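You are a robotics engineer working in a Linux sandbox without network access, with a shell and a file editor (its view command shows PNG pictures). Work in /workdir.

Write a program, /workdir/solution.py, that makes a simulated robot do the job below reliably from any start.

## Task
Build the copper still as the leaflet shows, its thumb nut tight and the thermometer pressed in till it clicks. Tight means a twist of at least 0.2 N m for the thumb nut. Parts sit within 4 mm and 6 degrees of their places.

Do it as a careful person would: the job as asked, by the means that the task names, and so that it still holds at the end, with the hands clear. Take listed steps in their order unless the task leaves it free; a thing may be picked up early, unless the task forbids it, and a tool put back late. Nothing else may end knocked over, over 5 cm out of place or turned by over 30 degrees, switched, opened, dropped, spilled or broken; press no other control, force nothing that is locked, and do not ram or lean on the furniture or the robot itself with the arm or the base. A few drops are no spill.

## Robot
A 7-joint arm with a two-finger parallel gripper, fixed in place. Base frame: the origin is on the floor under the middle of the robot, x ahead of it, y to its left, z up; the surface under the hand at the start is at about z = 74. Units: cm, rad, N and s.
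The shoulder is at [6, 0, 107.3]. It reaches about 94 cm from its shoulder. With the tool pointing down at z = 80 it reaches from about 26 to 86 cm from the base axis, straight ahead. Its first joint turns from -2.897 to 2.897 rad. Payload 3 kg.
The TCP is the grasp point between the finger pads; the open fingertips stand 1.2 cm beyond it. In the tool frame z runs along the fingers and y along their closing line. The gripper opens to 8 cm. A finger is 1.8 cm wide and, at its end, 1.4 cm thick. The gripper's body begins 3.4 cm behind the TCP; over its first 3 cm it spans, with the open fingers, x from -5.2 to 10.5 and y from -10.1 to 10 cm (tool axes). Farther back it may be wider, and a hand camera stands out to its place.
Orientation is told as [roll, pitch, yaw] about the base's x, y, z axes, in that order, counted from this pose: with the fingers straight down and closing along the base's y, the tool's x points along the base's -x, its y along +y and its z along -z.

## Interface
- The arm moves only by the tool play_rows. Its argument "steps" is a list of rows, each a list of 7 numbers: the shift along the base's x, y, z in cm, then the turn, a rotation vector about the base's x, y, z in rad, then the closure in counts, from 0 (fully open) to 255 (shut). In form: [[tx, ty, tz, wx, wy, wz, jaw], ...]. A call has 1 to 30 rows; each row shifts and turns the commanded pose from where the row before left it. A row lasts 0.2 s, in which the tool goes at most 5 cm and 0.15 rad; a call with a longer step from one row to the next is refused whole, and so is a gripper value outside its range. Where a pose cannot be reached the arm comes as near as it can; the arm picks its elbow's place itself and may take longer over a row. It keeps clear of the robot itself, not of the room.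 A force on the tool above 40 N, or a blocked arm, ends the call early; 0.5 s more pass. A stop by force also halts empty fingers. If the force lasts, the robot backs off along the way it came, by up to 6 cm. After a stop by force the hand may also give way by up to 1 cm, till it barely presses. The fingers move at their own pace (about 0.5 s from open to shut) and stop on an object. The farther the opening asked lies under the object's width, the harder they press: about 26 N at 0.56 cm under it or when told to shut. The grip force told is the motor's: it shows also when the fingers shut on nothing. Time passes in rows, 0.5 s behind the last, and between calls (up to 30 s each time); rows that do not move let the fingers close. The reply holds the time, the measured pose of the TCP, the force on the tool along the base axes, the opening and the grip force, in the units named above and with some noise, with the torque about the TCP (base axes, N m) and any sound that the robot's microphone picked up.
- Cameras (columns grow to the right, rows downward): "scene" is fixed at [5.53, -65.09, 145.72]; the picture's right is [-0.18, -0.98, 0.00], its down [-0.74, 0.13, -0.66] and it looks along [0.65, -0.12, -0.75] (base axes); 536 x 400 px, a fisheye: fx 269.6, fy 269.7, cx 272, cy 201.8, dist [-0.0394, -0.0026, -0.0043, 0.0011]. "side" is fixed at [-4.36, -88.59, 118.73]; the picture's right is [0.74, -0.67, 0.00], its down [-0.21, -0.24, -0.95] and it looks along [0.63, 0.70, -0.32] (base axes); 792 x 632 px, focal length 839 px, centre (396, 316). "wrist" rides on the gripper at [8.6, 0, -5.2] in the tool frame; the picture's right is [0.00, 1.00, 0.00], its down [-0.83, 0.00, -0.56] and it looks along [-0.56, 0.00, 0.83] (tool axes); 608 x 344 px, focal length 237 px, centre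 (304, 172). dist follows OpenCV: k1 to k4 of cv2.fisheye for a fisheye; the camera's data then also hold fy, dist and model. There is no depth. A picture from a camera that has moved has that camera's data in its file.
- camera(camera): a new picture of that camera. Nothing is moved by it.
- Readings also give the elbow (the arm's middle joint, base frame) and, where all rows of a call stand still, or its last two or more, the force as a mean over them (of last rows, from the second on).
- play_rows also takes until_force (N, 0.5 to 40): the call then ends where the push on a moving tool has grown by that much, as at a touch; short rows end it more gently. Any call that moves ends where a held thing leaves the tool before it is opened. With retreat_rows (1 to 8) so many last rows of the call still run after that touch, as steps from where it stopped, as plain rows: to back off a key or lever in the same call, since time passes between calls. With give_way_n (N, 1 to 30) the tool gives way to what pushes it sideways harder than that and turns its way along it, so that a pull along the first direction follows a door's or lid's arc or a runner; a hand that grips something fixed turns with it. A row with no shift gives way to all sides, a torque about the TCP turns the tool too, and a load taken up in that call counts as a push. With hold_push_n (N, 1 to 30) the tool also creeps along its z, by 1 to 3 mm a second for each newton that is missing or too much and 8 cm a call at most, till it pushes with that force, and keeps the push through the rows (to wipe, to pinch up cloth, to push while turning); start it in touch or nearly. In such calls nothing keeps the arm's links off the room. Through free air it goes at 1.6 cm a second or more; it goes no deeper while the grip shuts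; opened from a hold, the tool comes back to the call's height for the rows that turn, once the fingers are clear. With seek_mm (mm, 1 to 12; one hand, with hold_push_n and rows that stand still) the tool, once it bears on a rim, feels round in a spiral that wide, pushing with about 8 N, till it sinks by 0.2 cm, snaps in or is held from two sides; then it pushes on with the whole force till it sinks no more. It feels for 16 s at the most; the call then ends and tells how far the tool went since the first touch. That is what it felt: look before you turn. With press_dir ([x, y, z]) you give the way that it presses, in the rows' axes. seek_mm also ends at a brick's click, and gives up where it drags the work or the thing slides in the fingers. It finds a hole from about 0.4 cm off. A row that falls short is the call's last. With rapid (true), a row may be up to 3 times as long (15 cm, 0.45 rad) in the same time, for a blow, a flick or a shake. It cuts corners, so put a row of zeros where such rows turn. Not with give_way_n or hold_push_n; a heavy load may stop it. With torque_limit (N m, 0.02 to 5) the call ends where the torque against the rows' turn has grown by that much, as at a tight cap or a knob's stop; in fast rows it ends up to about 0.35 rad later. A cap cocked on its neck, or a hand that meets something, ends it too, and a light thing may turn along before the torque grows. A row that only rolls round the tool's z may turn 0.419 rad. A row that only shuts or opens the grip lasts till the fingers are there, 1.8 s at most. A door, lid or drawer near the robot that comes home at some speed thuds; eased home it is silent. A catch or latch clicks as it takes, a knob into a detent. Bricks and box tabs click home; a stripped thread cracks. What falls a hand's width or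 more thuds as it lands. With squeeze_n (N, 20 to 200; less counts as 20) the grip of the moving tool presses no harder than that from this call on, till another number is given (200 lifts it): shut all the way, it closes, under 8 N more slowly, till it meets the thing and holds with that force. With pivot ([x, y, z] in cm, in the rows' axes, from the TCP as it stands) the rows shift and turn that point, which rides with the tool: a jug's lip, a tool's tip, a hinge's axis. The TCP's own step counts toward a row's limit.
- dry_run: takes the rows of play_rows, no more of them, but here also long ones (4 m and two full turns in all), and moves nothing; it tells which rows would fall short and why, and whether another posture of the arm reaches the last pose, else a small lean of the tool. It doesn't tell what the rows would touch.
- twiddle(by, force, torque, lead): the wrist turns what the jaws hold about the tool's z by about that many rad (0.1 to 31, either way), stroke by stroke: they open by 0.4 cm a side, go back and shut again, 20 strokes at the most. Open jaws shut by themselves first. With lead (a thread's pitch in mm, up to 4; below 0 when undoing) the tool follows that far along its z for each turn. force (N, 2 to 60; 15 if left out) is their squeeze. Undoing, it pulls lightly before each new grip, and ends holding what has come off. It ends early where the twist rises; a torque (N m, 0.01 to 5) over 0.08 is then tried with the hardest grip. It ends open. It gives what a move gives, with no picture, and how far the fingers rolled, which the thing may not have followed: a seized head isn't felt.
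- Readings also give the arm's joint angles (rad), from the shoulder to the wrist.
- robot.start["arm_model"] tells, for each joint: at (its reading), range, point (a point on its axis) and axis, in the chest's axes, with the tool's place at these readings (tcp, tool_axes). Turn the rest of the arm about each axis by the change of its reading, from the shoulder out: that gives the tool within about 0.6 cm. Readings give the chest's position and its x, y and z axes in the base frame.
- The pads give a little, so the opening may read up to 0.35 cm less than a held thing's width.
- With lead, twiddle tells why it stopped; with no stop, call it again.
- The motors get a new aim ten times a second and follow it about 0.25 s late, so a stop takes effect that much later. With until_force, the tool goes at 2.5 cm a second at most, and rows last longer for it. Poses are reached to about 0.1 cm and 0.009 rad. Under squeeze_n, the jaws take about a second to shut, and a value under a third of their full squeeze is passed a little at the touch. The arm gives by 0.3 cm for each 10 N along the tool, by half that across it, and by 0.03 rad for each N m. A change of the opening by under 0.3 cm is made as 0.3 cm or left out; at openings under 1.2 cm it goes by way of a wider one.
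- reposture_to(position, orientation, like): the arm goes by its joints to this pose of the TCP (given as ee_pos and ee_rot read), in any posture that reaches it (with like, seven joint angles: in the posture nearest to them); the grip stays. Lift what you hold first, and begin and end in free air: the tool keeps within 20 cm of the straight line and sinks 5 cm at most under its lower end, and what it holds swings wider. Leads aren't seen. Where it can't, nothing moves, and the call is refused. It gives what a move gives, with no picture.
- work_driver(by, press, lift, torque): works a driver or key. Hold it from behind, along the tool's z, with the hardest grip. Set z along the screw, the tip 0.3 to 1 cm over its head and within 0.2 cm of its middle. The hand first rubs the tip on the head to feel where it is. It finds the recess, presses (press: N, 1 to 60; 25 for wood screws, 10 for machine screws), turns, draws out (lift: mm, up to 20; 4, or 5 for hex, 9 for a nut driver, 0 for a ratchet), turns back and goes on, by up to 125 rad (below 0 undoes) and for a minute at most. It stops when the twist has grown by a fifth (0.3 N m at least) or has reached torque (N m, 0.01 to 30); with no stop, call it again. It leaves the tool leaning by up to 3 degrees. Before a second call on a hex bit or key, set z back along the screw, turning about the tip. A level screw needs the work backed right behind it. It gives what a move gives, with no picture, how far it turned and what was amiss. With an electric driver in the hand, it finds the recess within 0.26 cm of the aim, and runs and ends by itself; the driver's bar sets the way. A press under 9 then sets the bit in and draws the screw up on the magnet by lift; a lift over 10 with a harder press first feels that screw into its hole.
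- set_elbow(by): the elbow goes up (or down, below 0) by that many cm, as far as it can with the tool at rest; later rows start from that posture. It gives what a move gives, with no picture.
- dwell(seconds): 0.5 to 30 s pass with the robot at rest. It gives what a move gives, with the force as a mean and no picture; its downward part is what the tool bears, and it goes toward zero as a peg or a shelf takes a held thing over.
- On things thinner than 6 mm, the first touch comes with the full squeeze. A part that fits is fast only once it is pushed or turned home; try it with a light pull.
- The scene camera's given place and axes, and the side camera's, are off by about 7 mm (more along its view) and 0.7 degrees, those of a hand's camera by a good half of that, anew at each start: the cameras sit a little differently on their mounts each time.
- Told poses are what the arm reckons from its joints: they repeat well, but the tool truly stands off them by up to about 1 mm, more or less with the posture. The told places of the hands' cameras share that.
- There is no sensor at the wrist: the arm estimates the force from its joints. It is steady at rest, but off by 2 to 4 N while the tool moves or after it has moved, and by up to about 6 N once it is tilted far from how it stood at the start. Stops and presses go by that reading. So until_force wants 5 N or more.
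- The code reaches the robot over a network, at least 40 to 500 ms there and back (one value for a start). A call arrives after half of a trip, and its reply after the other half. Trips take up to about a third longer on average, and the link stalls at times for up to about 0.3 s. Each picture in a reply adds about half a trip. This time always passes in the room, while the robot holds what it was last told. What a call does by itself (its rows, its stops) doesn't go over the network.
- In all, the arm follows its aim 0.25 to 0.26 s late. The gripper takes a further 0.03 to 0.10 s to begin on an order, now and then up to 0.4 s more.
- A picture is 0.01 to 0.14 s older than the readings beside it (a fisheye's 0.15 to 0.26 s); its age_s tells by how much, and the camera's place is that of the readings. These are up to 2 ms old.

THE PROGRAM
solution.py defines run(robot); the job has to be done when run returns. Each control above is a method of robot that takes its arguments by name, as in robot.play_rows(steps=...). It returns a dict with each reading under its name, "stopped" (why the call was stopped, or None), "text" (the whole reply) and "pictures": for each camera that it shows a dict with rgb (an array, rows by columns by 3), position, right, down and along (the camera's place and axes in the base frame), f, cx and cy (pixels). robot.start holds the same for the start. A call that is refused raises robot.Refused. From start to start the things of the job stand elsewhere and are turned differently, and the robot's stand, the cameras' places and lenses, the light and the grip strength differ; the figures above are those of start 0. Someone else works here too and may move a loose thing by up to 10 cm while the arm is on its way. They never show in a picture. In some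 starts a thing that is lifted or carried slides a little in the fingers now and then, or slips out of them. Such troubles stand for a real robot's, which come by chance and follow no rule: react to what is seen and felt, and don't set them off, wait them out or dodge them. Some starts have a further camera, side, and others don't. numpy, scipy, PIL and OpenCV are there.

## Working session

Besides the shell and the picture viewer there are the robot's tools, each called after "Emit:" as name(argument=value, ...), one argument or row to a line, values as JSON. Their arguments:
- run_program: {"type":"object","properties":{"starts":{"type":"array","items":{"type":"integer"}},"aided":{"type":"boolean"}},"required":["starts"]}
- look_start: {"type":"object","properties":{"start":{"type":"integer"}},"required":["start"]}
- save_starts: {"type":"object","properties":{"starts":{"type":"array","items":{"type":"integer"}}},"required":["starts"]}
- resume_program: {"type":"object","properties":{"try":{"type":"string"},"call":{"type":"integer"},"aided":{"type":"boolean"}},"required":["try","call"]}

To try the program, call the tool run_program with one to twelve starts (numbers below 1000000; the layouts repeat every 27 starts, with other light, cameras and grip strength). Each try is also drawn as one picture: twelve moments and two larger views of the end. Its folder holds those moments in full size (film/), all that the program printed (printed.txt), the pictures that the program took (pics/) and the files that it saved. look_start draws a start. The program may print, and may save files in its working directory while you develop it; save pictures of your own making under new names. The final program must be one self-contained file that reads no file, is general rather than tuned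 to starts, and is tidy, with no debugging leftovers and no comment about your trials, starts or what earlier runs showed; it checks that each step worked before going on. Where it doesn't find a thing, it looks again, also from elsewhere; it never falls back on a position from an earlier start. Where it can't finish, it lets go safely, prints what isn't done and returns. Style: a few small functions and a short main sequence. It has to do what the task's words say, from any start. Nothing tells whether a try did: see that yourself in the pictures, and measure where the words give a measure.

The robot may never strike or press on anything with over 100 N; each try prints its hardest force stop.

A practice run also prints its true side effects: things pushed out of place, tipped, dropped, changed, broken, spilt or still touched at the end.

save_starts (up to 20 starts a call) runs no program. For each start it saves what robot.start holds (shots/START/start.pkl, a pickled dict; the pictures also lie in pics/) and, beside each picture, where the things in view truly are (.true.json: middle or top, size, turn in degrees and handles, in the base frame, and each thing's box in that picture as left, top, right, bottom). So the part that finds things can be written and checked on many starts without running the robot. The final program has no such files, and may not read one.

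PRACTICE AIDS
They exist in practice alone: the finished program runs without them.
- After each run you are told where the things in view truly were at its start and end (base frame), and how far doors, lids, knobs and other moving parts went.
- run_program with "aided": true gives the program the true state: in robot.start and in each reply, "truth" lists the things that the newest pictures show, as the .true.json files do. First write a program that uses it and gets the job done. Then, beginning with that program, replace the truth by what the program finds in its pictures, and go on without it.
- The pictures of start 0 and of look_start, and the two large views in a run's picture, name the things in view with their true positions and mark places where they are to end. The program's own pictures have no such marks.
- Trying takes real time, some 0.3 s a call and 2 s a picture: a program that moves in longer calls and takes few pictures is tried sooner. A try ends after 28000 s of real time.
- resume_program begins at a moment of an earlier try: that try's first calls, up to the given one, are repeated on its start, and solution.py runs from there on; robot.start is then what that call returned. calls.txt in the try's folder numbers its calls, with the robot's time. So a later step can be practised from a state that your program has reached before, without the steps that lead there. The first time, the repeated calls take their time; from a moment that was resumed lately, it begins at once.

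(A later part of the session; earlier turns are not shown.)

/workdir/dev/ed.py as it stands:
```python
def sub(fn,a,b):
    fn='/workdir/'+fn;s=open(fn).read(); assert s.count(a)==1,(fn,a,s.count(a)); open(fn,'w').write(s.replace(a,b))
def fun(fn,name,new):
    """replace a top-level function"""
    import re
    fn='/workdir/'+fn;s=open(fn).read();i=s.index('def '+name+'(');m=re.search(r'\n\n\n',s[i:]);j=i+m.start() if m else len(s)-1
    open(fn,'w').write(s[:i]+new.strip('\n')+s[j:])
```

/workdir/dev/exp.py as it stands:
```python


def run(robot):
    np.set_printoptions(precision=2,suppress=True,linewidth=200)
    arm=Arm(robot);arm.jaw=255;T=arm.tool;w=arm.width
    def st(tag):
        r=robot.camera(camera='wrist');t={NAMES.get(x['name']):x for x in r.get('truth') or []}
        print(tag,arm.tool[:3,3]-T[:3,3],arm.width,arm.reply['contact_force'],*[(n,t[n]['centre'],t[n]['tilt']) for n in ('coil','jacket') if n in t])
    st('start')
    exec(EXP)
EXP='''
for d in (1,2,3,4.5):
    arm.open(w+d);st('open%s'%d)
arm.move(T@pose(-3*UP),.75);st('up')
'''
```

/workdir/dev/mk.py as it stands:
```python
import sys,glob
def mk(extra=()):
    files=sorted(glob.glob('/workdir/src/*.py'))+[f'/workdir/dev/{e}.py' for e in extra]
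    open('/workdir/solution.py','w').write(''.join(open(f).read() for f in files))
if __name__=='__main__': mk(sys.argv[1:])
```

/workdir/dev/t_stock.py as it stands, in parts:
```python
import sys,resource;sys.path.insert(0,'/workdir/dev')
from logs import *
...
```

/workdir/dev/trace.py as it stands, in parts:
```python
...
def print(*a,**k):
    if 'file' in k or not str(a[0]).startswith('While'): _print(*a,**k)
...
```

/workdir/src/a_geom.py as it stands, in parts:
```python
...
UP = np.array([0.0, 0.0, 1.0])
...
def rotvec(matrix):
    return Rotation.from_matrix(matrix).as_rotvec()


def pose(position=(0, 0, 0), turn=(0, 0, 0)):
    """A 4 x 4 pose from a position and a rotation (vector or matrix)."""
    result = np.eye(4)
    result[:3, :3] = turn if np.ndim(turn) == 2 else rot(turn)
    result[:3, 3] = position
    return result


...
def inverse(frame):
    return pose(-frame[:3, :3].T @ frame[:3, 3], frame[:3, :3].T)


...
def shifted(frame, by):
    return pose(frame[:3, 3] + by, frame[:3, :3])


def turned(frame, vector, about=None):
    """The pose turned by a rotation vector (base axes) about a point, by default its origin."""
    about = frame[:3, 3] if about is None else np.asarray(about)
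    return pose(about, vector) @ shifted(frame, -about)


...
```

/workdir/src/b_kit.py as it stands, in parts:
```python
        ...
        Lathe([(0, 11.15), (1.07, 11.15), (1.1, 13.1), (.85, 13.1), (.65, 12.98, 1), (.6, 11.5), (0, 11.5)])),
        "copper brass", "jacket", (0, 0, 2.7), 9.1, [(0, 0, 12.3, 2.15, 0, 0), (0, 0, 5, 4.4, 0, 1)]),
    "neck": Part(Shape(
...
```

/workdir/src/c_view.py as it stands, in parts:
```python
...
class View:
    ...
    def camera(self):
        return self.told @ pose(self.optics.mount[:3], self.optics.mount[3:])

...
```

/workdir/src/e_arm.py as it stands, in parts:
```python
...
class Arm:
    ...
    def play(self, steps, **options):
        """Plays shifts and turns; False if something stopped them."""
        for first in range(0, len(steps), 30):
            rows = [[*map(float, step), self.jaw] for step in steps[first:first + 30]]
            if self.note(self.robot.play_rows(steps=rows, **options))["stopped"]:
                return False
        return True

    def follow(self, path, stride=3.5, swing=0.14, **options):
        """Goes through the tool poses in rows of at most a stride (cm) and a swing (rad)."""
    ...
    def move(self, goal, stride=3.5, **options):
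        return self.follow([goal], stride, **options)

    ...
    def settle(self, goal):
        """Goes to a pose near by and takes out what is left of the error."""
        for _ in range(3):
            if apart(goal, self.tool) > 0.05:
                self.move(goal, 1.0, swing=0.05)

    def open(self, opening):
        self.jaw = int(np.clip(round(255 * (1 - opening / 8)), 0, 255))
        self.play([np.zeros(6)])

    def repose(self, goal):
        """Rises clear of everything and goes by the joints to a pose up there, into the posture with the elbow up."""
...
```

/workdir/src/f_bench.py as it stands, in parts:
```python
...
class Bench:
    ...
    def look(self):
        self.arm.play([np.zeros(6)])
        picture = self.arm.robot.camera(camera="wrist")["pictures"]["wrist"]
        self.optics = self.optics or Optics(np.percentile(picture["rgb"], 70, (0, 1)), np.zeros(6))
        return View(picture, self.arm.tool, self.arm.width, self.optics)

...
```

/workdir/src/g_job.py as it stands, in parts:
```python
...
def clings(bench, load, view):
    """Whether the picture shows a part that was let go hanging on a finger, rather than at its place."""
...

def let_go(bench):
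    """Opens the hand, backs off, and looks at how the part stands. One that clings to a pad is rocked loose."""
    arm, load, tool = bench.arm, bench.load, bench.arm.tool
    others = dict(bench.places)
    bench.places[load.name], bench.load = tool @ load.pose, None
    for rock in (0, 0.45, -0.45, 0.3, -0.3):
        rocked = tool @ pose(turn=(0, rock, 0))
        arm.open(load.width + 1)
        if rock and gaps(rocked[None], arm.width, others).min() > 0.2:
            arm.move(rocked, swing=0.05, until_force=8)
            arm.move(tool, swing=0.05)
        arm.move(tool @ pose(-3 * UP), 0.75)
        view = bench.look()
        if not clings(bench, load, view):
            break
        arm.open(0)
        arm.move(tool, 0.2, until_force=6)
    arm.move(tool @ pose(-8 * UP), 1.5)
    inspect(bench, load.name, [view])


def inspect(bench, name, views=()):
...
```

Emit:
resume_program(
  try="025_start155",
  call=628,
  aided=true,
)

```text
start 155: the program ran to its end; ended at 1135 s after 11 calls; force stops 0; side effects: st coil is still touched; picture: runs/026_start155/film.png
truly, at the start (base frame, cm): spirit burner middle [70.7, 4.9, 75.7], turned -53.0 degrees; stove ring middle [55.6, 21.9, 76.5], turned -162.0 degrees; boiler pot middle [74.8, 21.0, 77.7], turned -84.0 degrees; seal ring middle [48.7, 33.5, 74.7], turned -105.0 degrees; herb column middle [58.1, 38.7, 77.0], turned -46.0 degrees; lavender basket middle [69.5, 35.0, 77.1], turned -156.0 degrees; onion head middle [89.7, -5.4, 77.9], turned -54.0 degrees; receiver bottle middle [80.0, -8.9, 77.9], turned 76.0 degrees; cooler bracket middle [70.0, -41.2, 76.4], turned -80.0 degrees; cooler jacket middle [54.6, -25.7, 79.9], turned 143.0 degrees; cooling coil middle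 [70.4, -12.3, 80.6], turned 164.0 degrees; swan neck middle [33.9, -26.1, 76.7], turned -64.0 degrees; thumb nut middle [35.2, -23.6, 74.8], turned 111.0 degrees; thermometer middle [66.3, -33.6, 77.7], turned -80.0 degrees; still base middle [56.5, -5.0, 80.6], turned -90.0 degrees
truly, at the end (base frame, cm): spirit burner middle [55.3, 1.9, 77.5], turned -38.0 degrees; stove ring middle [55.4, 1.9, 78.3], turned -165.0 degrees; boiler pot middle [55.3, 2.0, 83.9], turned -99.0 degrees; seal ring middle [55.3, 2.0, 87.6], turned -149.0 degrees; herb column middle [55.3, 2.0, 90.1], turned -76.0 degrees; lavender basket middle [55.4, 2.0, 91.8], turned 174.0 degrees; onion head middle [55.3, 2.0, 95.8], turned -39.0 degrees; receiver bottle middle [55.4, -12.1, 79.7], turned -120.0 degrees; cooler bracket middle [58.1, -12.0, 85.7], turned -91.0 degrees; cooler jacket middle [54.8, -12.5, 90.2], turned 145.0 degrees; cooling coil middle [54.2, -13.1, 96.1], turned 164.0 degrees; swan neck middle [33.9, -26.1, 76.7], turned -64.0 degrees; thumb nut middle [60.3, -12.0, 86.9], turned 68.0 degrees; thermometer middle [66.3, -33.6, 77.7], turned -80.0 degrees; still base middle [56.5, -5.0, 80.6], turned -90.0 degrees; parts board middle [71.3, -34.4, 75.7], turned -80.0 degrees
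truly, parts that move: dial turns from 0 (shut) to 355 (open) degrees: 0 at the start, 0 to 0 on the way, 0 at the end
start [0. 0. 0.] 2.18 [1.0, 0.3, 0.5] ('coil', [55.2, -12.0, 93.2], 0) ('jacket', [55.3, -12.0, 89.8], 0)
open1 [0.01 0.02 0.03] 3.15 [1.0, 0.9, 1.3] ('coil', [55.0, -12.3, 93.2], 1) ('jacket', [55.1, -12.1, 89.9], 1)
open2 [-0.01  0.04  0.1 ] 4.14 [0.9, 1.2, 2.2] ('coil', [54.8, -12.4, 93.3], 3) ('jacket', [55.0, -12.2, 89.9], 3)
open3 [0.02 0.06 0.12] 5.1 [0.6, 1.7, 2.6] ('coil', [54.6, -12.6, 93.4], 5) ('jacket', [54.9, -12.3, 90.0], 5)
open4.5 [0.   0.03 0.11] 6.67 [0.1, 0.8, 2.3] ('coil', [54.3, -12.9, 93.5], 8) ('jacket', [54.7, -12.5, 90.2], 9)
up [ 0.01 -0.06  2.82] 6.69 [0.1, 1.1, -1.6] ('coil', [54.3, -13.2, 96.1], 7) ('jacket', [54.8, -12.5, 90.2], 8)
```

```bash
cd /workdir && python - <<'E'
s=open('dev/exp.py').read();s=s[:s.index("EXP='''")]+"""EXP='''
arm.open(w+1);st('open')
for d in (.3,.6,1.0,1.5):
    ok=arm.move(T@pose(d*UP),.15,until_force=25);st('down%s %s'%(d,ok))
arm.move(T@pose(-3*UP),.75);st('up')
'''
"""
open('dev/exp.py','w').write(s)
E
python dev/mk.py truth exp
```

```text
(no output)
```

Emit:
resume_program(
  try="025_start155",
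  call=628,
  aided=true,
)

```text
start 155: the program ran to its end; ended at 1141 s after 13 calls; force stops 1, the hardest at 42 N; side effects: st coil is still touched; picture: runs/027_start155/film.png
truly, at the start (base frame, cm): spirit burner middle [70.7, 4.9, 75.7], turned -53.0 degrees; stove ring middle [55.6, 21.9, 76.5], turned -162.0 degrees; boiler pot middle [74.8, 21.0, 77.7], turned -84.0 degrees; seal ring middle [48.7, 33.5, 74.7], turned -105.0 degrees; herb column middle [58.1, 38.7, 77.0], turned -46.0 degrees; lavender basket middle [69.5, 35.0, 77.1], turned -156.0 degrees; onion head middle [89.7, -5.4, 77.9], turned -54.0 degrees; receiver bottle middle [80.0, -8.9, 77.9], turned 76.0 degrees; cooler bracket middle [70.0, -41.2, 76.4], turned -80.0 degrees; cooler jacket middle [54.6, -25.7, 79.9], turned 143.0 degrees; cooling coil middle [70.4, -12.3, 80.6], turned 164.0 degrees; swan neck middle [33.9, -26.1, 76.7], turned -64.0 degrees; thumb nut middle [35.2, -23.6, 74.8], turned 111.0 degrees; thermometer middle [66.3, -33.6, 77.7], turned -80.0 degrees; still base middle [56.5, -5.0, 80.6], turned -90.0 degrees
truly, at the end (base frame, cm): spirit burner middle [55.3, 1.9, 77.5], turned -38.0 degrees; stove ring middle [55.4, 1.9, 78.3], turned -165.0 degrees; boiler pot middle [55.3, 2.0, 83.9], turned -99.0 degrees; seal ring middle [55.3, 1.9, 87.6], turned -149.0 degrees; herb column middle [55.3, 2.0, 90.1], turned -76.0 degrees; onion head middle [55.3, 2.0, 95.8], turned -39.0 degrees; receiver bottle middle [55.4, -12.1, 79.7], turned -120.0 degrees; cooler bracket middle [58.1, -12.0, 85.7], turned -91.0 degrees; cooler jacket middle [55.1, -12.1, 89.9], turned 146.0 degrees; cooling coil middle [55.0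, -12.3, 96.1], turned 164.0 degrees; swan neck middle [33.9, -26.1, 76.7], turned -64.0 degrees; thumb nut middle [60.3, -12.0, 86.9], turned 68.0 degrees; thermometer middle [66.3, -33.6, 77.7], turned -80.0 degrees; still base middle [56.5, -5.0, 80.6], turned -90.0 degrees; parts board middle [71.3, -34.4, 75.7], turned -80.0 degrees
start [0. 0. 0.] 2.18 [1.0, 0.3, 0.5] ('coil', [55.2, -12.0, 93.2], 0) ('jacket', [55.3, -12.0, 89.8], 0)
open [0.01 0.02 0.03] 3.15 [1.0, 0.9, 1.3] ('coil', [55.0, -12.3, 93.2], 1) ('jacket', [55.1, -12.1, 89.9], 1)
down0.3 True [ 0.06 -0.02  0.03] 3.15 [0.2, 1.9, 6.7] ('coil', [55.0, -12.3, 93.2], 1) ('jacket', [55.1, -12.1, 89.8], 1)
down0.6 True [0.15 0.04 0.02] 3.15 [-0.4, 3.1, 21.4] ('coil', [55.1, -12.2, 93.2], 1) ('jacket', [55.1, -12.1, 89.8], 1)
down1.0 False [0.27 0.03 0.01] 3.15 [-1.3, 2.1, 5.5] ('coil', [55.3, -12.2, 93.2], 1) ('jacket', [55.3, -12.1, 89.8], 1)
down1.5 False [0.34 0.08 0.02] 3.15 [-1.4, 1.3, 4.8] ('coil', [55.3, -12.2, 93.2], 1) ('jacket', [55.3, -12.1, 89.8], 1)
up [-0.04 -0.06  2.89] 3.17 [-0.1, 0.0, -0.9] ('coil', [55.0, -12.3, 96.1], 1) ('jacket', [55.1, -12.1, 89.9], 1)
```

```bash
cd /workdir && python - <<'E'
s=open('dev/exp.py').read();s=s[:s.index("EXP='''")]+"""EXP='''
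arm.open(w+1);st('open')
ok=arm.move(T@pose(turn=(0,.45,0)),swing=.05,until_force=8);st('rock %s %s'%(ok,rotvec((inverse(T)@arm.tool)[:3,:3])))
arm.move(T,swing=.05)
for v in ((0,.3,0),(0,-.3,0),(0,0,.5),(0,0,-.5)):
    arm.settle(T)
    arm.play([np.zeros(6)]*4,hold_push_n=15);st('push')
    R=T[:3,:3]@np.array(v)/8
    ok=arm.play([np.r_[0,0,0,R]]*8,hold_push_n=15);st('turn %s %s %s %s'%(v,ok,rotvec((inverse(T)@arm.tool)[:3,:3]),arm.reply['torque']))
    arm.move(T,swing=.05)
    arm.move(T@pose(-1*UP),.75);st('   up')
'''
"""
open('dev/exp.py','w').write(s)
E
python dev/mk.py truth exp
```

```text
(no output)
```

Emit:
resume_program(
  try="025_start155",
  call=628,
  aided=true,
)

```text
start 155: the program ran to its end; ended at 1175 s after 46 calls; force stops 0; side effects: none; picture: runs/028_start155/film.png
truly, at the start (base frame, cm): spirit burner middle [70.7, 4.9, 75.7], turned -53.0 degrees; stove ring middle [55.6, 21.9, 76.5], turned -162.0 degrees; boiler pot middle [74.8, 21.0, 77.7], turned -84.0 degrees; seal ring middle [48.7, 33.5, 74.7], turned -105.0 degrees; herb column middle [58.1, 38.7, 77.0], turned -46.0 degrees; lavender basket middle [69.5, 35.0, 77.1], turned -156.0 degrees; onion head middle [89.7, -5.4, 77.9], turned -54.0 degrees; receiver bottle middle [80.0, -8.9, 77.9], turned 76.0 degrees; cooler bracket middle [70.0, -41.2, 76.4], turned -80.0 degrees; cooler jacket middle [54.6, -25.7, 79.9], turned 143.0 degrees; cooling coil middle [70.4, -12.3, 80.6], turned 164.0 degrees; swan neck middle [33.9, -26.1, 76.7], turned -64.0 degrees; thumb nut middle [35.2, -23.6, 74.8], turned 111.0 degrees; thermometer middle [66.3, -33.6, 77.7], turned -80.0 degrees; still base middle [56.5, -5.0, 80.6], turned -90.0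 degrees
truly, at the end (base frame, cm): spirit burner middle [55.3, 1.9, 77.5], turned -38.0 degrees; stove ring middle [55.4, 2.0, 78.3], turned -165.0 degrees; boiler pot middle [55.3, 2.0, 83.9], turned -99.0 degrees; seal ring middle [55.3, 2.0, 87.6], turned -149.0 degrees; herb column middle [55.3, 2.0, 90.1], turned -76.0 degrees; onion head middle [55.3, 2.0, 95.8], turned -39.0 degrees; receiver bottle middle [55.4, -12.0, 79.7], turned -120.0 degrees; cooler bracket middle [58.1, -12.0, 85.7], turned -91.0 degrees; cooler jacket middle [55.2, -12.0, 89.8], turned 144.0 degrees; cooling coil middle [55.2, -12.0, 93.2], turned 163.0 degrees; swan neck middle [33.9, -26.1, 76.7], turned -64.0 degrees; thumb nut middle [60.3, -12.0, 86.9], turned 68.0 degrees; thermometer middle [66.3, -33.6, 77.7], turned -80.0 degrees; still base middle [56.5, -5.0, 80.6], turned -90.0 degrees; parts board middle [71.3, -34.4, 75.7], turned -80.0 degrees
start [0. 0. 0.] 2.18 [1.0, 0.3, 0.5] ('coil', [55.2, -12.0, 93.2], 0) ('jacket', [55.3, -12.0, 89.8], 0)
open [0.01 0.02 0.03] 3.15 [0.9, 1.0, 1.4] ('coil', [55.0, -12.3, 93.2], 1) ('jacket', [55.1, -12.1, 89.9], 1)
rock False [-0.01  0.12 -0.  ] [ 0.37 -0.41  0.16] 3.17 [2.3, -2.8, 0.0] ('coil', [55.2, -12.3, 93.3], 5) ('jacket', [55.2, -12.1, 89.9], 4)
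push [ 0.04 -0.02  0.  ] 3.12 [-0.7, 2.7, 14.6] ('coil', [55.0, -12.3, 93.2], 1) ('jacket', [55.1, -12.1, 89.8], 1)
turn (0, 0.3, 0) True [-0.    0.21 -0.01] [-1.91, -1.39, -0.03] [ 0.59 -0.79  0.18] 3.17 [12.2, -12.3, 9.9] ('coil', [55.3, -12.6, 93.4], 7) ('jacket', [55.3, -12.2, 90.0], 5)
   up [-0.19  0.11  0.06] 3.17 [-1.7, 0.5, 1.3] ('coil', [55.4, -12.1, 93.2], 0) ('jacket', [55.3, -12.0, 89.8], 0)
push [ 0.04 -0.05 -2.07] 3.19 [0.5, 1.2, 6.0] ('coil', [55.4, -12.1, 93.2], 0) ('jacket', [55.3, -12.0, 89.8], 0)
turn (0, -0.3, 0) True [-0.   -0.29 -0.  ] [-0.15, 0.14, -0.16] [-0.03  0.16 -1.9 ] 3.19 [-5.7, 3.8, 14.9] ('coil', [55.5, -12.2, 93.2], 1) ('jacket', [55.4, -12.1, 89.8], 1)
   up [ 0.02 -0.03  0.97] 3.17 [-0.9, 1.1, 0.2] ('coil', [55.4, -12.1, 93.2], 0) ('jacket', [55.4, -12.0, 89.8], 0)
push [ 0.03  0.01 -2.07] 3.17 [-2.4, 0.5, 6.4] ('coil', [55.4, -12.1, 93.2], 0) ('jacket', [55.4, -12.0, 89.8], 0)
turn (0, 0, 0.5) True [-0.    0.    0.49] [0.04, 0.19, 0.01] [ 0.07  0.13 -2.07] 3.17 [-3.7, 3.4, 16.1] ('coil', [55.4, -12.0, 93.2], 1) ('jacket', [55.4, -11.9, 89.8], 1)
   up [-0.05  0.07  1.02] 3.17 [-0.8, -0.3, -0.2] ('coil', [55.3, -12.1, 93.2], 0) ('jacket', [55.3, -12.0, 89.8], 0)
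push [-0.02 -0.08 -2.04] 3.19 [-3.6, 0.6, 6.6] ('coil', [55.3, -12.1, 93.2], 0) ('jacket', [55.3, -12.0, 89.8], 0)
turn (0, 0, -0.5) True [-0.   -0.   -0.49] [-0.24, 0.28, -0.16] [ 0.06 -0.08 -2.08] 3.19 [-1.9, -1.2, 15.6] ('coil', [55.4, -12.1, 93.2], 0) ('jacket', [55.3, -12.0, 89.8], 0)
   up [-0.01 -0.03  0.99] 3.17 [-0.8, 0.4, 0.4] ('coil', [55.2, -12.0, 93.2], 0) ('jacket', [55.2, -12.0, 89.8], 0)
```

```bash
cd /workdir && python - <<'E'
s=open('dev/exp.py').read();s=s[:s.index("EXP='''")]+"""EXP='''
arm.open(w+.6);st('open')
for v in ((0,.4,0),(0,-.4,0),(0,.4,0)):
    arm.move(T@pose(2*UP),.15,until_force=10);st('push')
    ok=arm.move(arm.tool@pose(turn=v),swing=.05,until_force=20);st('turn %s %s %s %s'%(v,ok,rotvec((inverse(T)@arm.tool)[:3,:3]),arm.reply['torque']))
    arm.move(T,swing=.05);st('back')
    arm.move(T@pose(-1*UP),.75);st('   up')
    arm.settle(T)
'''
"""
open('dev/exp.py','w').write(s)
E
python dev/mk.py truth exp; ls runs/013_start13 runs/012_start13; tail -n 5 runs/01[0-3]_start13/printed.txt | cut -c1-200
```

```text
runs/012_start13:
calls.txt
film
film.png
log.pkl
pics
printed.txt
solution.py

runs/013_start13:
calls.txt
film
film.png
log.pkl
pics
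printed.txt
solution.py
==> runs/010_start13/printed.txt <==
t 479.3 [87.82  1.71] 0.29 [1.0, 0.0, -0.3] 2.55 39.4 None
t 480.2 [87.81  1.68] 0.34 [0.9, -0.4, 0.4] 2.55 39.3 None
t 481.0 [87.81  1.65] 0.4 [1.9, 0.3, 0.3] 2.55 39.1 None
([55.3, -2.0, 86.9], [86.1, 87.7], 140.0, 0) ([53.1, -2.0, 85.7], [85.3, 86.1], -91.0, 0)
open 482.3 [87.81  1.64] 0.02 [0.3, -0.2, 0.9] 3.56 0.3 None

==> runs/011_start13/printed.txt <==
106.05 [-0.2, 0.8, 8.9] []
106.01 [-2.1, 1.0, 10.5] []
105.98 [-2.3, 1.0, 12.3] []
  after ([50.3, 11.9, 104.6], [103.1, 106.1], -29.0, 0) model [ 50.3  12.  102.4]
{'burner': ([50.4, 11.9, 77.5], [75.8, 79.1], 46.0, 0), 'stove': ([50.4, 12.0, 78.3], [75.8, 80.8], -49.0, 0), 'pot': ([50.4, 11.9, 83.9], [80.2, 87.7], -101.0, 0), 'seal': ([50.3, 11.9, 87.6], [86.9,

==> runs/012_start13/printed.txt <==
98.85 [-1.3, 1.0, 2.0] {} ]|stops so far: 1, the hardest at 45 N
98.77 [-0.1, 1.9, 1.3] {} ]|stops so far: 1, the hardest at 45 N
98.6 [-1.0, 0.3, 2.5] {} ]|stops so far: 1, the hardest at 45 N
98.52 [-1.3, 0.5, 1.6] {} ]|stops so far: 1, the hardest at 45 N
{'name': 'thermometer', 'centre': [55.2, -22.0, 77.7], 'size': [3.2, 3.2, 3.0], 'yaw': -98.0, 'tilt': 0, 'foot_top_z': [76.2, 79.2]}

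==> runs/013_start13/printed.txt <==
102.59 [-1.1, -1.0, 22.8] {"joints allow a turn about the tool's z of": [2.443, -3.491]} 0.0001, 1.0]]
stops so far: 1, the hardest at 45 N
102.58 [-1.9, 1.0, 24.7] {"joints allow a turn about the tool's z of": [2.443, -3.491]} 0.0001, 1.0]]
stops so far: 1, the hardest at 45 N
  after ([50.4, 12.0, 104.1], [102.6, 105.6], -44.0, 0) model [ 50.3  12.  103.1]
```

Emit:
resume_program(
  try="025_start155",
  call=628,
  aided=true,
)

```text
start 155: the program ran to its end; ended at 1169 s after 36 calls; force stops 0; side effects: st coil is still touched; picture: runs/029_start155/film.png
truly, at the start (base frame, cm): spirit burner middle [70.7, 4.9, 75.7], turned -53.0 degrees; stove ring middle [55.6, 21.9, 76.5], turned -162.0 degrees; boiler pot middle [74.8, 21.0, 77.7], turned -84.0 degrees; seal ring middle [48.7, 33.5, 74.7], turned -105.0 degrees; herb column middle [58.1, 38.7, 77.0], turned -46.0 degrees; lavender basket middle [69.5, 35.0, 77.1], turned -156.0 degrees; onion head middle [89.7, -5.4, 77.9], turned -54.0 degrees; receiver bottle middle [80.0, -8.9, 77.9], turned 76.0 degrees; cooler bracket middle [70.0, -41.2, 76.4], turned -80.0 degrees; cooler jacket middle [54.6, -25.7, 79.9], turned 143.0 degrees; cooling coil middle [70.4, -12.3, 80.6], turned 164.0 degrees; swan neck middle [33.9, -26.1, 76.7], turned -64.0 degrees; thumb nut middle [35.2, -23.6, 74.8], turned 111.0 degrees; thermometer middle [66.3, -33.6, 77.7], turned -80.0 degrees; still base middle [56.5, -5.0, 80.6], turned -90.0 degrees
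truly, at the end (base frame, cm): spirit burner middle [54.9, 2.3, 77.5], turned -40.0 degrees; stove ring middle [55.0, 2.4, 78.3], turned -168.0 degrees; boiler pot middle [54.9, 2.4, 83.9], turned -102.0 degrees; seal ring middle [54.8, 2.4, 87.6], turned -152.0 degrees; herb column middle [54.9, 2.4, 90.1], turned -79.0 degrees; onion head middle [54.9, 2.4, 95.8], turned -42.0 degrees; receiver bottle middle [54.2, -11.6, 79.7], turned -122.0 degrees; cooler bracket middle [56.9, -11.7, 85.7], turned -94.0 degrees; cooler jacket middle [54.2, -11.5, 89.8], turned 141.0 degrees; cooling coil middle [54.2, -11.5, 93.2], turned 162.0 degrees; swan neck middle [33.9, -26.1, 76.7], turned -64.0 degrees; thumb nut middle [59.1, -11.8, 86.9], turned 65.0 degrees; thermometer middle [66.3, -33.6, 77.7], turned -80.0 degrees; still base middle [55.7, -4.6, 80.6], turned -93.0 degrees; parts board middle [71.3, -34.4, 75.7], turned -80.0 degrees
start [0. 0. 0.] 2.18 [1.0, 0.3, 0.5] ('coil', [55.2, -12.0, 93.2], 0) ('jacket', [55.3, -12.0, 89.8], 0)
open [-0.01  0.    0.  ] 2.18 [0.9, 0.3, 0.4] ('coil', [55.2, -12.0, 93.2], 0) ('jacket', [55.3, -12.0, 89.8], 0)
push [-0.01  0.    0.  ] 2.18 [0.2, 0.5, 1.4] ('coil', [55.1, -12.2, 93.2], 1) ('jacket', [55.2, -12.1, 89.8], 0)
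turn (0, 0.4, 0) False [0.   0.24 0.  ] [0.12, 0.54, -0.07] [ 0.43 -0.63  0.3 ] 2.77 [-2.3, 1.0, -0.1] ('coil', [55.0, -12.4, 93.5], 8) ('jacket', [54.6, -12.0, 90.1], 8)
back [-0.01 -0.05  0.16] 2.82 [-5.4, 0.6, 5.7] ('coil', [54.7, -12.0, 93.3], 4) ('jacket', [54.4, -11.8, 90.0], 4)
   up [-0.01  0.05  0.68] 2.82 [-4.5, 0.8, -0.7] ('coil', [54.7, -12.0, 93.8], 4) ('jacket', [54.5, -11.7, 90.0], 5)
push [0.01 0.02 0.17] 2.79 [-3.4, 0.9, 1.3] ('coil', [54.7, -12.0, 93.3], 4) ('jacket', [54.4, -11.8, 90.0], 4)
turn (0, -0.4, 0) True [-0.01 -0.41  0.  ] [-0.11, -0.14, -0.1] [0.08 0.05 0.13] 2.77 [-1.8, 0.6, 0.2] ('coil', [54.3, -11.5, 93.2], 1) ('jacket', [54.2, -11.6, 89.8], 0)
back [-0.03  0.    0.01] 2.77 [-1.2, 1.3, 1.0] ('coil', [54.2, -11.6, 93.2], 0) ('jacket', [54.2, -11.6, 89.8], 0)
   up [ 0.05 -0.04  1.01] 2.77 [-1.0, -0.1, -0.1] ('coil', [54.2, -11.5, 93.2], 0) ('jacket', [54.2, -11.6, 89.8], 0)
push [-0.07  0.02 -1.87] 2.77 [-0.7, -1.1, 1.3] ('coil', [54.2, -11.5, 93.2], 0) ('jacket', [54.2, -11.6, 89.8], 0)
turn (0, 0.4, 0) True [-0.   0.4 -0. ] [-0.01, 0.42, -0.04] [-0.05  0.01 -1.8 ] 2.77 [-0.8, -1.7, 1.7] ('coil', [54.2, -11.5, 93.2], 0) ('jacket', [54.2, -11.5, 89.8], 0)
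back [-0.03 -0.02 -0.11] 2.77 [-2.1, 0.0, 0.8] ('coil', [54.2, -11.5, 93.2], 0) ('jacket', [54.2, -11.5, 89.8], 0)
   up [0.12 0.   0.92] 2.77 [-2.6, -0.3, 0.0] ('coil', [54.2, -11.5, 93.2], 0) ('jacket', [54.2, -11.5, 89.8], 0)
```

```bash
cd /workdir && ls -d runs/01[4-9]* runs/02[0-3]* | sed 's/runs.//' | tr '\n' ' '; grep -l "def clings" runs/*/solution.py | head -2; for r in runs/018* runs/019* runs/020* runs/021*; do echo $r $(wc -l < $r/calls.txt) $(tail -n 3 $r/printed.txt | cut -c1-160); done 2>/dev/null | head -20
```

```text
014_start0 014_start12 014_start14 014_start16 014_start19 014_start2 014_start21 014_start24 014_start4 014_start7 014_start8 014_start9 015_start0 015_start14 015_start19 015_start9 016_start13 016_start4 017_start1 017_start13 017_start4 017_start7 018_start13 019_start13 020_start13 022_start1 022_start10 022_start11 022_start17 022_start18 022_start2 022_start21 022_start22 022_start23 022_start3 022_start4 022_start5 023_start1 runs/022_start1/solution.py
runs/022_start10/solution.py
runs/018_start13 1393 open [50.17 -1.91 99.04] 4.23 [0.4, 4.9, 3.3] 0.0 ([50.4, -2.6, 93.3], 3) open [50.21 -1.82 99.04] 5.01 [0.6, 3.2, 1.7] 0.0 ([50.4, -2.7, 93.3], 5) up [ 50.14 -1.85 100.95] 5.01 [-0.3, 2.0, -2.7] 0.0 ([50.4, -2.8, 95.2], 4)
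runs/019_start13 1203 twist- [ 50.07 -1.9 100.41] 3.16 [0.9, 0.6, -2.7] ([50.2, -1.6, 94.6], 1, -36.0) in [50.1 -1.9 99.06] 3.16 [0.3, 0.3, -0.2] ([50.2, -1.9, 93.2], 0, -37.0) pitch [ 50.15 -1.91 100.48] 3.16 [-0.2, 1.8, -0.8] ([50.2, -1.9, 93.2], 0, -37.0)
runs/020_start13 1412 yaw 0.63 0 0 200 w 2.13 yaw -42.0 - yaw 0.7 0 0 200 w 2.1 yaw -42.0 STUCK -0.45 yaw 0.77 0 0 200 w 0.0 yaw -45.0 -
runs/021*
```

```bash
cd /workdir && cut -c1-130 runs/020_start13/printed.txt | tail -n 32; sed -n '/^def run/,$p' runs/020_start13/solution.py | tail -n 32 | cut -c1-170; cut -c1-130 runs/019_start13/printed.txt | tail -n 12
```

```text
first 0.3
same 0 0 0 200 w 2.18 yaw -38.0 -
same 0 0 0 200 w 2.18 yaw -38.0 -
soft 0 0 0 20 w 2.16 yaw -38.0 -
soft 0 0 0 20 w 2.18 yaw -39.0 -
pitch 0 0.14 0 200 w 2.16 yaw -39.0 -
pitch 0 0.28 0 200 w 2.16 yaw -39.0 -
pitch 0 -0.28 0 200 w 2.18 yaw -39.0 -
pitch 0 0.42 0 200 w 2.16 yaw -39.0 -
dz 0 0 -0.3 200 w 2.16 yaw -40.0 -
dz 0 0 0.4 200 w 2.13 yaw -40.0 -
dz 0 0 0.8 200 w 2.13 yaw -41.0 -
yaw 0.07 0 0 200 w 2.13 yaw -41.0 -
yaw 0.14 0 0 200 w 2.16 yaw -41.0 -
yaw 0.21 0 0 200 w 2.16 yaw -41.0 -
yaw 0.28 0 0 200 w 2.18 yaw -43.0 -
yaw 0.35 0 0 200 w 2.21 yaw -43.0 -
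yaw 0.42 0 0 200 w 2.18 yaw -43.0 -
yaw 0.49 0 0 200 w 2.16 yaw -44.0 -
yaw 0.56 0 0 200 w 2.13 yaw -43.0 -
yaw 0.63 0 0 200 w 2.13 yaw -42.0 -
yaw 0.7 0 0 200 w 2.1 yaw -42.0 STUCK -0.45
yaw 0.77 0 0 200 w 0.0 yaw -45.0 -
NAMES={'still base':'base','parts board':'board','spirit burner':'burner','stove ring':'stove','boiler pot':'pot','seal ring':'seal','herb column':'column','lavender bask
def tpose(t):
    return pose([*t['centre'][:2],t['foot_top_z'][0]],[0,0,np.radians(t['yaw'])])
def tplaces(T):
    P={NAMES[t['name']]:tpose(t) for t in T if t['name'] in NAMES}
    if 'base' in P: P['leaflet']=P['base']@pose([-42.5,27,0.3],[np.radians(60),0,0])
    return P

np.set_printoptions(precision=2,suppress=True,linewidth=220)
def run(robot):
    A=Arm(robot);A.jaw=int(255*(1-A.width/8))
    def truth():
        r=robot.camera(camera='wrist'); return [t for t in r['truth'] if 'coil' in t['name']][0]
    low=shifted(A.tool,-7.9*UP)
    A.move(low,0.3,until_force=8)
    def stuck(g):
        A.move(shifted(g,1.0*UP),0.5);A.play([np.zeros(6)]);s=truth()['centre'][2]>93.7
        A.move(g,0.5);return s
    def free(g):
        for a in (.1,.2,.3,.45,-.45):
            A.move(g@pose(turn=[0,a,0]),swing=0.05);A.move(g,swing=0.1)
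            if not stuck(g): return a
    print('first',free(low))
    def cycle(tag,yaw=0,pitch=0,dz=0,sq=200):
        g=turned(shifted(low,dz*UP),yaw*UP)@pose(turn=[0,pitch,0])
        A.move(g,0.5);A.jaw=255;A.play([np.zeros(6)],squeeze_n=sq);w=A.width
        A.move(shifted(g,3*UP),1.0);A.move(g,0.5);A.open(3.2)
        s=stuck(g);print(tag,yaw,pitch,dz,sq,'w',w,'yaw',truth()['yaw'],'STUCK %s'%free(g) if s else '-')
    cycle('same');cycle('same');cycle('soft',sq=20);cycle('soft',sq=20)
    for p in (.14,.28,-.28,.42): cycle('pitch',pitch=p)
    for dz in (-.3,.4,.8): cycle('dz',dz=dz)
    for y in np.arange(.07,.8,.07): cycle('yaw',yaw=round(y,2))
soft [ 50.13  -1.9  100.5 ] 3.16 [0.3, -0.3, -3.3] ([50.3, -1.6, 94.7], 2, -36.0)
spin [ 50.11  -1.87 100.49] 3.16 [1.7, 0.5, -2.5] ([50.2, -1.6, 94.7], 2, -36.0)
  in [50.17 -1.95 98.98] 3.16 [0.7, 0.6, 4.5] ([50.3, -1.6, 93.2], 1, -36.0)
push [ 50.13  -1.93 100.38] 3.16 [1.6, 0.5, -2.7] ([50.3, -1.6, 94.6], 1, -36.0)
  in [50.14 -1.9  99.01] 3.16 [0.0, -0.1, 3.5] ([50.1, -1.6, 93.2], 2, -1.0)
twist [ 50.16  -1.92 100.41] 3.16 [-0.1, 0.8, -3.4] ([50.3, -1.6, 94.6], 1, -36.0)
  in [50.16 -1.93 98.98] 3.16 [0.0, -0.8, -0.2] ([50.5, -1.7, 93.2], 1, -70.0)
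twist- [ 50.07  -1.9  100.41] 3.16 [0.9, 0.6, -2.7] ([50.2, -1.6, 94.6], 1, -36.0)
  in [50.1  -1.9  99.06] 3.16 [0.3, 0.3, -0.2] ([50.2, -1.9, 93.2], 0, -37.0)
pitch [ 50.15  -1.91 100.48] 3.16 [-0.2, 1.8, -0.8] ([50.2, -1.9, 93.2], 0, -37.0)
```

```bash
cd /workdir && python - <<'E'
s=open('dev/exp.py').read();s=s[:s.index("EXP='''")].replace("exec(EXP)","exec(EXP,{**globals(),**locals()})")+"""EXP='''
def coil(): return [x for x in robot.camera(camera='wrist')['truth'] if 'coil' in x['name']][0]
def stuck(g):
    arm.move(shifted(g,1.2*UP),0.6);return coil()['centre'][2]>93.8
def free(g):
    for k,a in enumerate((-.25,.25,-.35,.35,-.45,.45)):
        arm.move(g,.3,until_force=6)
        arm.play([np.zeros(6)]*2+[np.r_[0,0,0,g[:3,1]*a/8]]*8,hold_push_n=15);q=np.linalg.norm(arm.reply['contact_force'][:2])
        arm.move(g,swing=.05)
        if not stuck(g): return k,round(q)
arm.open(3.2);print('first',free(T))
rng=np.random.default_rng(1);N=Counter()
for i in range(330):
    dz=(0,.45,-.3)[i%3];c=coil()['centre'] if i%30==0 else c
    yaw=rng.uniform(-.8,.8);g=turned(T,yaw*UP);g[:3,3]=[c[0]+rng.normal()*.05,c[1]+rng.normal()*.05,T[2,3]+dz+rng.normal()*.05]
    arm.move(g,1.0);arm.open(0);w=arm.width
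    arm.follow([shifted(g,1*UP),shifted(g,-.15*UP)],.6);arm.open(3.2)
    N[dz]+=1
    if stuck(g):
        r=free(g);print(i,'dz',dz,'w',w,'yaw %.0f'%((np.degrees(yaw)-coil()['yaw'])%45),'freed',r)
        c=coil()['centre']
        if r is None: break
print(N)
'''
"""
open('dev/exp.py','w').write(s)
E
python dev/mk.py truth exp
```

```text
(no output)
```

Emit:
resume_program(
  try="025_start155",
  call=628,
  aided=true,
)

```text
start 155: the program ran to its end; ended at 3655 s after 2260 calls; force stops 3, the hardest at 68 N; side effects: none; picture: runs/030_start155/film.png
truly, at the start (base frame, cm): spirit burner middle [70.7, 4.9, 75.7], turned -53.0 degrees; stove ring middle [55.6, 21.9, 76.5], turned -162.0 degrees; boiler pot middle [74.8, 21.0, 77.7], turned -84.0 degrees; seal ring middle [48.7, 33.5, 74.7], turned -105.0 degrees; herb column middle [58.1, 38.7, 77.0], turned -46.0 degrees; lavender basket middle [69.5, 35.0, 77.1], turned -156.0 degrees; onion head middle [89.7, -5.4, 77.9], turned -54.0 degrees; receiver bottle middle [80.0, -8.9, 77.9], turned 76.0 degrees; cooler bracket middle [70.0, -41.2, 76.4], turned -80.0 degrees; cooler jacket middle [54.6, -25.7, 79.9], turned 143.0 degrees; cooling coil middle [70.4, -12.3, 80.6], turned 164.0 degrees; swan neck middle [33.9, -26.1, 76.7], turned -64.0 degrees; thumb nut middle [35.2, -23.6, 74.8], turned 111.0 degrees; thermometer middle [66.3, -33.6, 77.7], turned -80.0 degrees; still base middle [56.5, -5.0, 80.6], turned -90.0 degrees
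truly, at the end (base frame, cm): spirit burner middle [54.6, -1.3, 77.5], turned -42.0 degrees; stove ring middle [54.6, -1.2, 78.3], turned -169.0 degrees; boiler pot middle [54.6, -1.2, 83.9], turned -103.0 degrees; seal ring middle [54.6, -1.2, 87.6], turned -152.0 degrees; herb column middle [54.6, -1.2, 90.1], turned -80.0 degrees; onion head middle [54.6, -1.2, 95.8], turned -43.0 degrees; receiver bottle middle [53.7, -15.2, 79.7], turned -123.0 degrees; cooler bracket middle [56.3, -15.3, 85.7], turned -95.0 degrees; cooler jacket middle [53.5, -15.0, 89.8], turned -166.0 degrees; cooling coil middle [53.5, -14.9, 93.2], turned -75.0 degrees; swan neck middle [33.9, -26.1, 76.7], turned -64.0 degrees; thumb nut middle [58.5, -15.5, 86.9], turned 65.0 degrees; thermometer middle [66.3, -33.6, 77.7], turned -80.0 degrees; still base middle [55.2, -8.3, 80.6], turned -94.0 degrees; parts board middle [71.3, -34.4, 75.7], turned -80.0 degrees
start [0. 0. 0.] 2.18 [1.0, 0.3, 0.5] ('coil', [55.2, -12.0, 93.2], 0) ('jacket', [55.3, -12.0, 89.8], 0)
first (0, 17)
0 dz 0 w 2.2 yaw 16 freed (0, 3)
21 dz 0 w 2.18 yaw 22 freed (0, 18)
22 dz 0.45 w 2.18 yaw 22 freed (0, 18)
24 dz 0 w 2.13 yaw 4 freed (0, 3)
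27 dz 0 w 2.11 yaw 12 freed (0, 30)
28 dz 0.45 w 2.16 yaw 13 freed (3, 1)
33 dz 0 w 2.11 yaw 13 freed (0, 3)
36 dz 0 w 2.13 yaw 14 freed (1, 21)
39 dz 0 w 2.13 yaw 37 freed (0, 1)
42 dz 0 w 2.13 yaw 37 freed (0, 3)
54 dz 0 w 2.16 yaw 19 freed (0, 2)
63 dz 0 w 2.13 yaw 4 freed (0, 3)
84 dz 0 w 2.16 yaw 20 freed (0, 0)
93 dz 0 w 2.11 yaw 20 freed (0, 3)
102 dz 0 w 2.16 yaw 11 freed (0, 1)
123 dz 0 w 2.16 yaw 30 freed (0, 2)
129 dz 0 w 2.16 yaw 41 freed (0, 2)
132 dz 0 w 2.09 yaw 43 freed (0, 3)
162 dz 0 w 2.16 yaw 33 freed (0, 2)
168 dz 0 w 2.13 yaw 39 freed (0, 4)
180 dz 0 w 2.16 yaw 16 freed (0, 23)
181 dz 0.45 w 2.13 yaw 19 freed (4, 2)
186 dz 0 w 2.16 yaw 25 freed (0, 2)
195 dz 0 w 2.11 yaw 35 freed (0, 1)
198 dz 0 w 2.16 yaw 23 freed (0, 4)
255 dz 0 w 2.18 yaw 34 freed (0, 6)
261 dz 0 w 2.13 yaw 8 freed (0, 20)
262 dz 0.45 w 2.16 yaw 8 freed (0, 3)
312 dz 0 w 2.18 yaw 30 freed (0, 4)
315 dz 0 w 2.16 yaw 39 freed (0, 22)
316 dz 0.45 w 2.18 yaw 39 freed (1, 2)
Counter({0: 110, 0.45: 110, -0.3: 110})
```

```bash
cd /workdir && cat > /tmp/e.py <<'E'
import sys;sys.path.insert(0,'/workdir/dev')
from ed import *
sub('src/b_kit.py','(0, 0, 12.3, 2.15, 0, 0)','(0, 0, 12.72, 2.15, 0, 0)')
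fun('src/g_job.py','let_go','''
def let_go(bench):
    """Opens the hand, backs off, and looks at how the part stands. One that clings to a pad is rocked loose."""
    arm, load, tool = bench.arm, bench.load, bench.arm.tool
    bench.places[load.name], bench.load = tool @ load.pose, None
    arm.open(load.width + 1)
    for rock in (0, -0.25, 0.25, -0.35, 0.35):
        if rock:
            arm.move(tool, 0.3, until_force=6)
            arm.play([np.zeros(6)] * 2 + [np.r_[0, 0, 0, rock / 8 * tool[:3, 1]]] * 8, hold_push_n=15)
            arm.move(tool, swing=0.05)
        arm.move(tool @ pose(-3 * UP), 0.75)
        view = bench.look()
        if not clings(bench, load, view):
            break
    arm.move(tool @ pose(-8 * UP), 1.5)
    inspect(bench, load.name, [view])
''')
sub('src/e_arm.py','''        self.play([np.zeros(6)])

    def repose''','''        for _ in range(3):
            self.play([np.zeros(6)])
            if self.width > min(opening, 7.8) - 0.4:
                break

    def repose''')
E
python /tmp/e.py; grep -E "neck|down" runs/025_start153/trace.txt | awk '$1>740 && $1<850' | cut -c1-175; echo; grep -E "thermometer" runs/025_start114/trace.txt | awk '$1<660' | cut -c1-150|head; awk '$1>425 && $1<445' runs/025_start114/trace.txt | cut -c1-170;  echo; awk '$1>168 && $1<200' runs/025_start161/trace.txt | cut -c1-150
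```

```text
 744 1350s  84c refine neck 0.91 [-0.08 -0.06  0.  ] err [-0.02 -0.06  0.  ] tilt 0/0 yaw 101/101.0
 748 1355s  85c grasp neck [0.   0.   4.51] lean 8 [-0.29 67.7  78.51 -1.08  0.    0.14] dq [ 0.57  0.16 -0.72 -0.04  0.64  0.17 -0.33]
 755 1363s  85c held neck corr [-0.01 -0.02 -0.16] err [-0.04  0.04  0.  ] tilt 0/1 yaw 101/101.0 w 1.09
 763 1378s  85c hand neck 0.78 [-0.18  0.    1.28] 0.0 err [ 0.06  0.08 -1.13] tilt 0/1 yaw -90/-90.0 w 1.09
 768 1382s  86c hand neck 0.81 [0. 0. 0.] 0.0 err [ 0.08  0.07 -1.07] tilt 0/1 yaw -90/-90.0 w 1.09
 772 1391s  86c   down False [ 0.05  0.01 -1.23] [-1.2, -1.2, 0.6]
 772 1391s  86c TROUBLE the neck did not meet its seat
 779 1402s  86c hand neck 0.75 [-0. -0. -0.] 0.0 err [ 0.06  0.05 -1.13] tilt 0/1 yaw -90/-90.0 w 1.09
 783 1410s  86c   down True [ 0.07  0.06 -1.26] [-1.9, -1.2, 0.6]
 795 1428s  87c about neck 0.53 3 [53.48 36.4  73.07] err [-0.02  0.09 -0.96] tilt 9/0 yaw -89/-90.0 seat [-11.66  31.45 -25.33]
 809 1458s  88c MOVE neck -> neck seat
 818 1472s  89c refine neck 0.76 [-0.22  0.16  0.  ] err [-0.26  0.26 -0.96] tilt 9/0 yaw -91/-90.0
 822 1476s  89c grasp neck [0.  0.  4.4] lean 0 [ 0.65 59.33 77.42  0.9  -0.   -0.15] dq [-0.29  0.02  0.28  0.   -0.21 -0.01  0.14]
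 827 1483s  89c TROUBLE the grip on the neck is 0.0 cm wide
 841 1510s  90c refine neck 0.00 False 
 841 1510s  92c refine neck 0.77 [0.08 0.49 0.  ] err [-0.03 -0.02 -0.01] tilt 94/93 yaw -83/-84.0
 841 1510s  92c refine neck 0.27 [0.59 0.78 0.  ] err [ 0.47  0.44 -0.01] tilt 94/93 yaw 93/-84.0
 841 1510s  92c search neck 0.77 [49.8  35.66 75.17] 94 err [-0.03 -0.02 -0.01] tilt 94/93 yaw -83/-84.0

  45   72s  31c search thermometer 0.71 [ 61.56 -46.72  74.  ] 0 False
 618 1180s  95c DOUBT thermometer err [-0.64 -7.82 -2.2 ] tilt 0/0
 636 1219s  96c about thermometer 0.11 3 [ 79.13 -30.59  80.  ] err [17.37  8.75  3.66] tilt 24/0 seat [-0.14 -0.18  1.33]
 636 1219s  96c refine thermometer 0.89 [0.02 0.06 0.  ] err [-0.09  0.17  0.  ] tilt 0/0
 636 1219s  96c search thermometer 0.89 [ 62.11 -38.73  76.2 ] 0 err [-0.09  0.17  0.  ] tilt 0/0
 428  700s  66c about bottle 0.71 3 [ 55.16 -16.88  75.74] err [-0.08  0.1  -0.01] tilt 1/0 seat [ 0.01  0.02 -0.06]
 428  700s  69c MOVE bracket -> bracket park
 435  714s  70c refine bracket 0.55 [-0.16 -0.11  0.  ] err [ 0.2  -1.38 -1.44] tilt 2/0 yaw -90/-90.0
 439  718s  70c grasp bracket [0.   0.   1.35] lean 0 [-0.69 76.16 75.91  0.69  0.04 -0.01] dq [ 0.1   0.01 -0.15 -0.    0.16  0.01 -0.07]
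 440  721s  70c TROUBLE the hand met something on its way to the bracket
 443  725s  70c recovered

 173  296s  36c refine seal 0.92 [-0.03 -0.08  0.  ] err [ 0.14 -0.24  0.  ] tilt 0/0
 177  301s  36c grasp seal [0.   2.3  1.75] lean 0 [ 0.23 62.54 75.75  0.82  0.    0.  ] dq [ 0.36  0.04 -0.37 -0.01  0.37  0.04 -0.23]
 182  308s  36c TROUBLE the grip on the seal is 0.0 cm wide
 185  313s  36c recovered
 190  323s  36c straighten
 197  337s  38c search seal 0.93 [63.72 20.13 74.  ] 0 err [ 0.12 -0.17  0.  ] tilt 0/0
```

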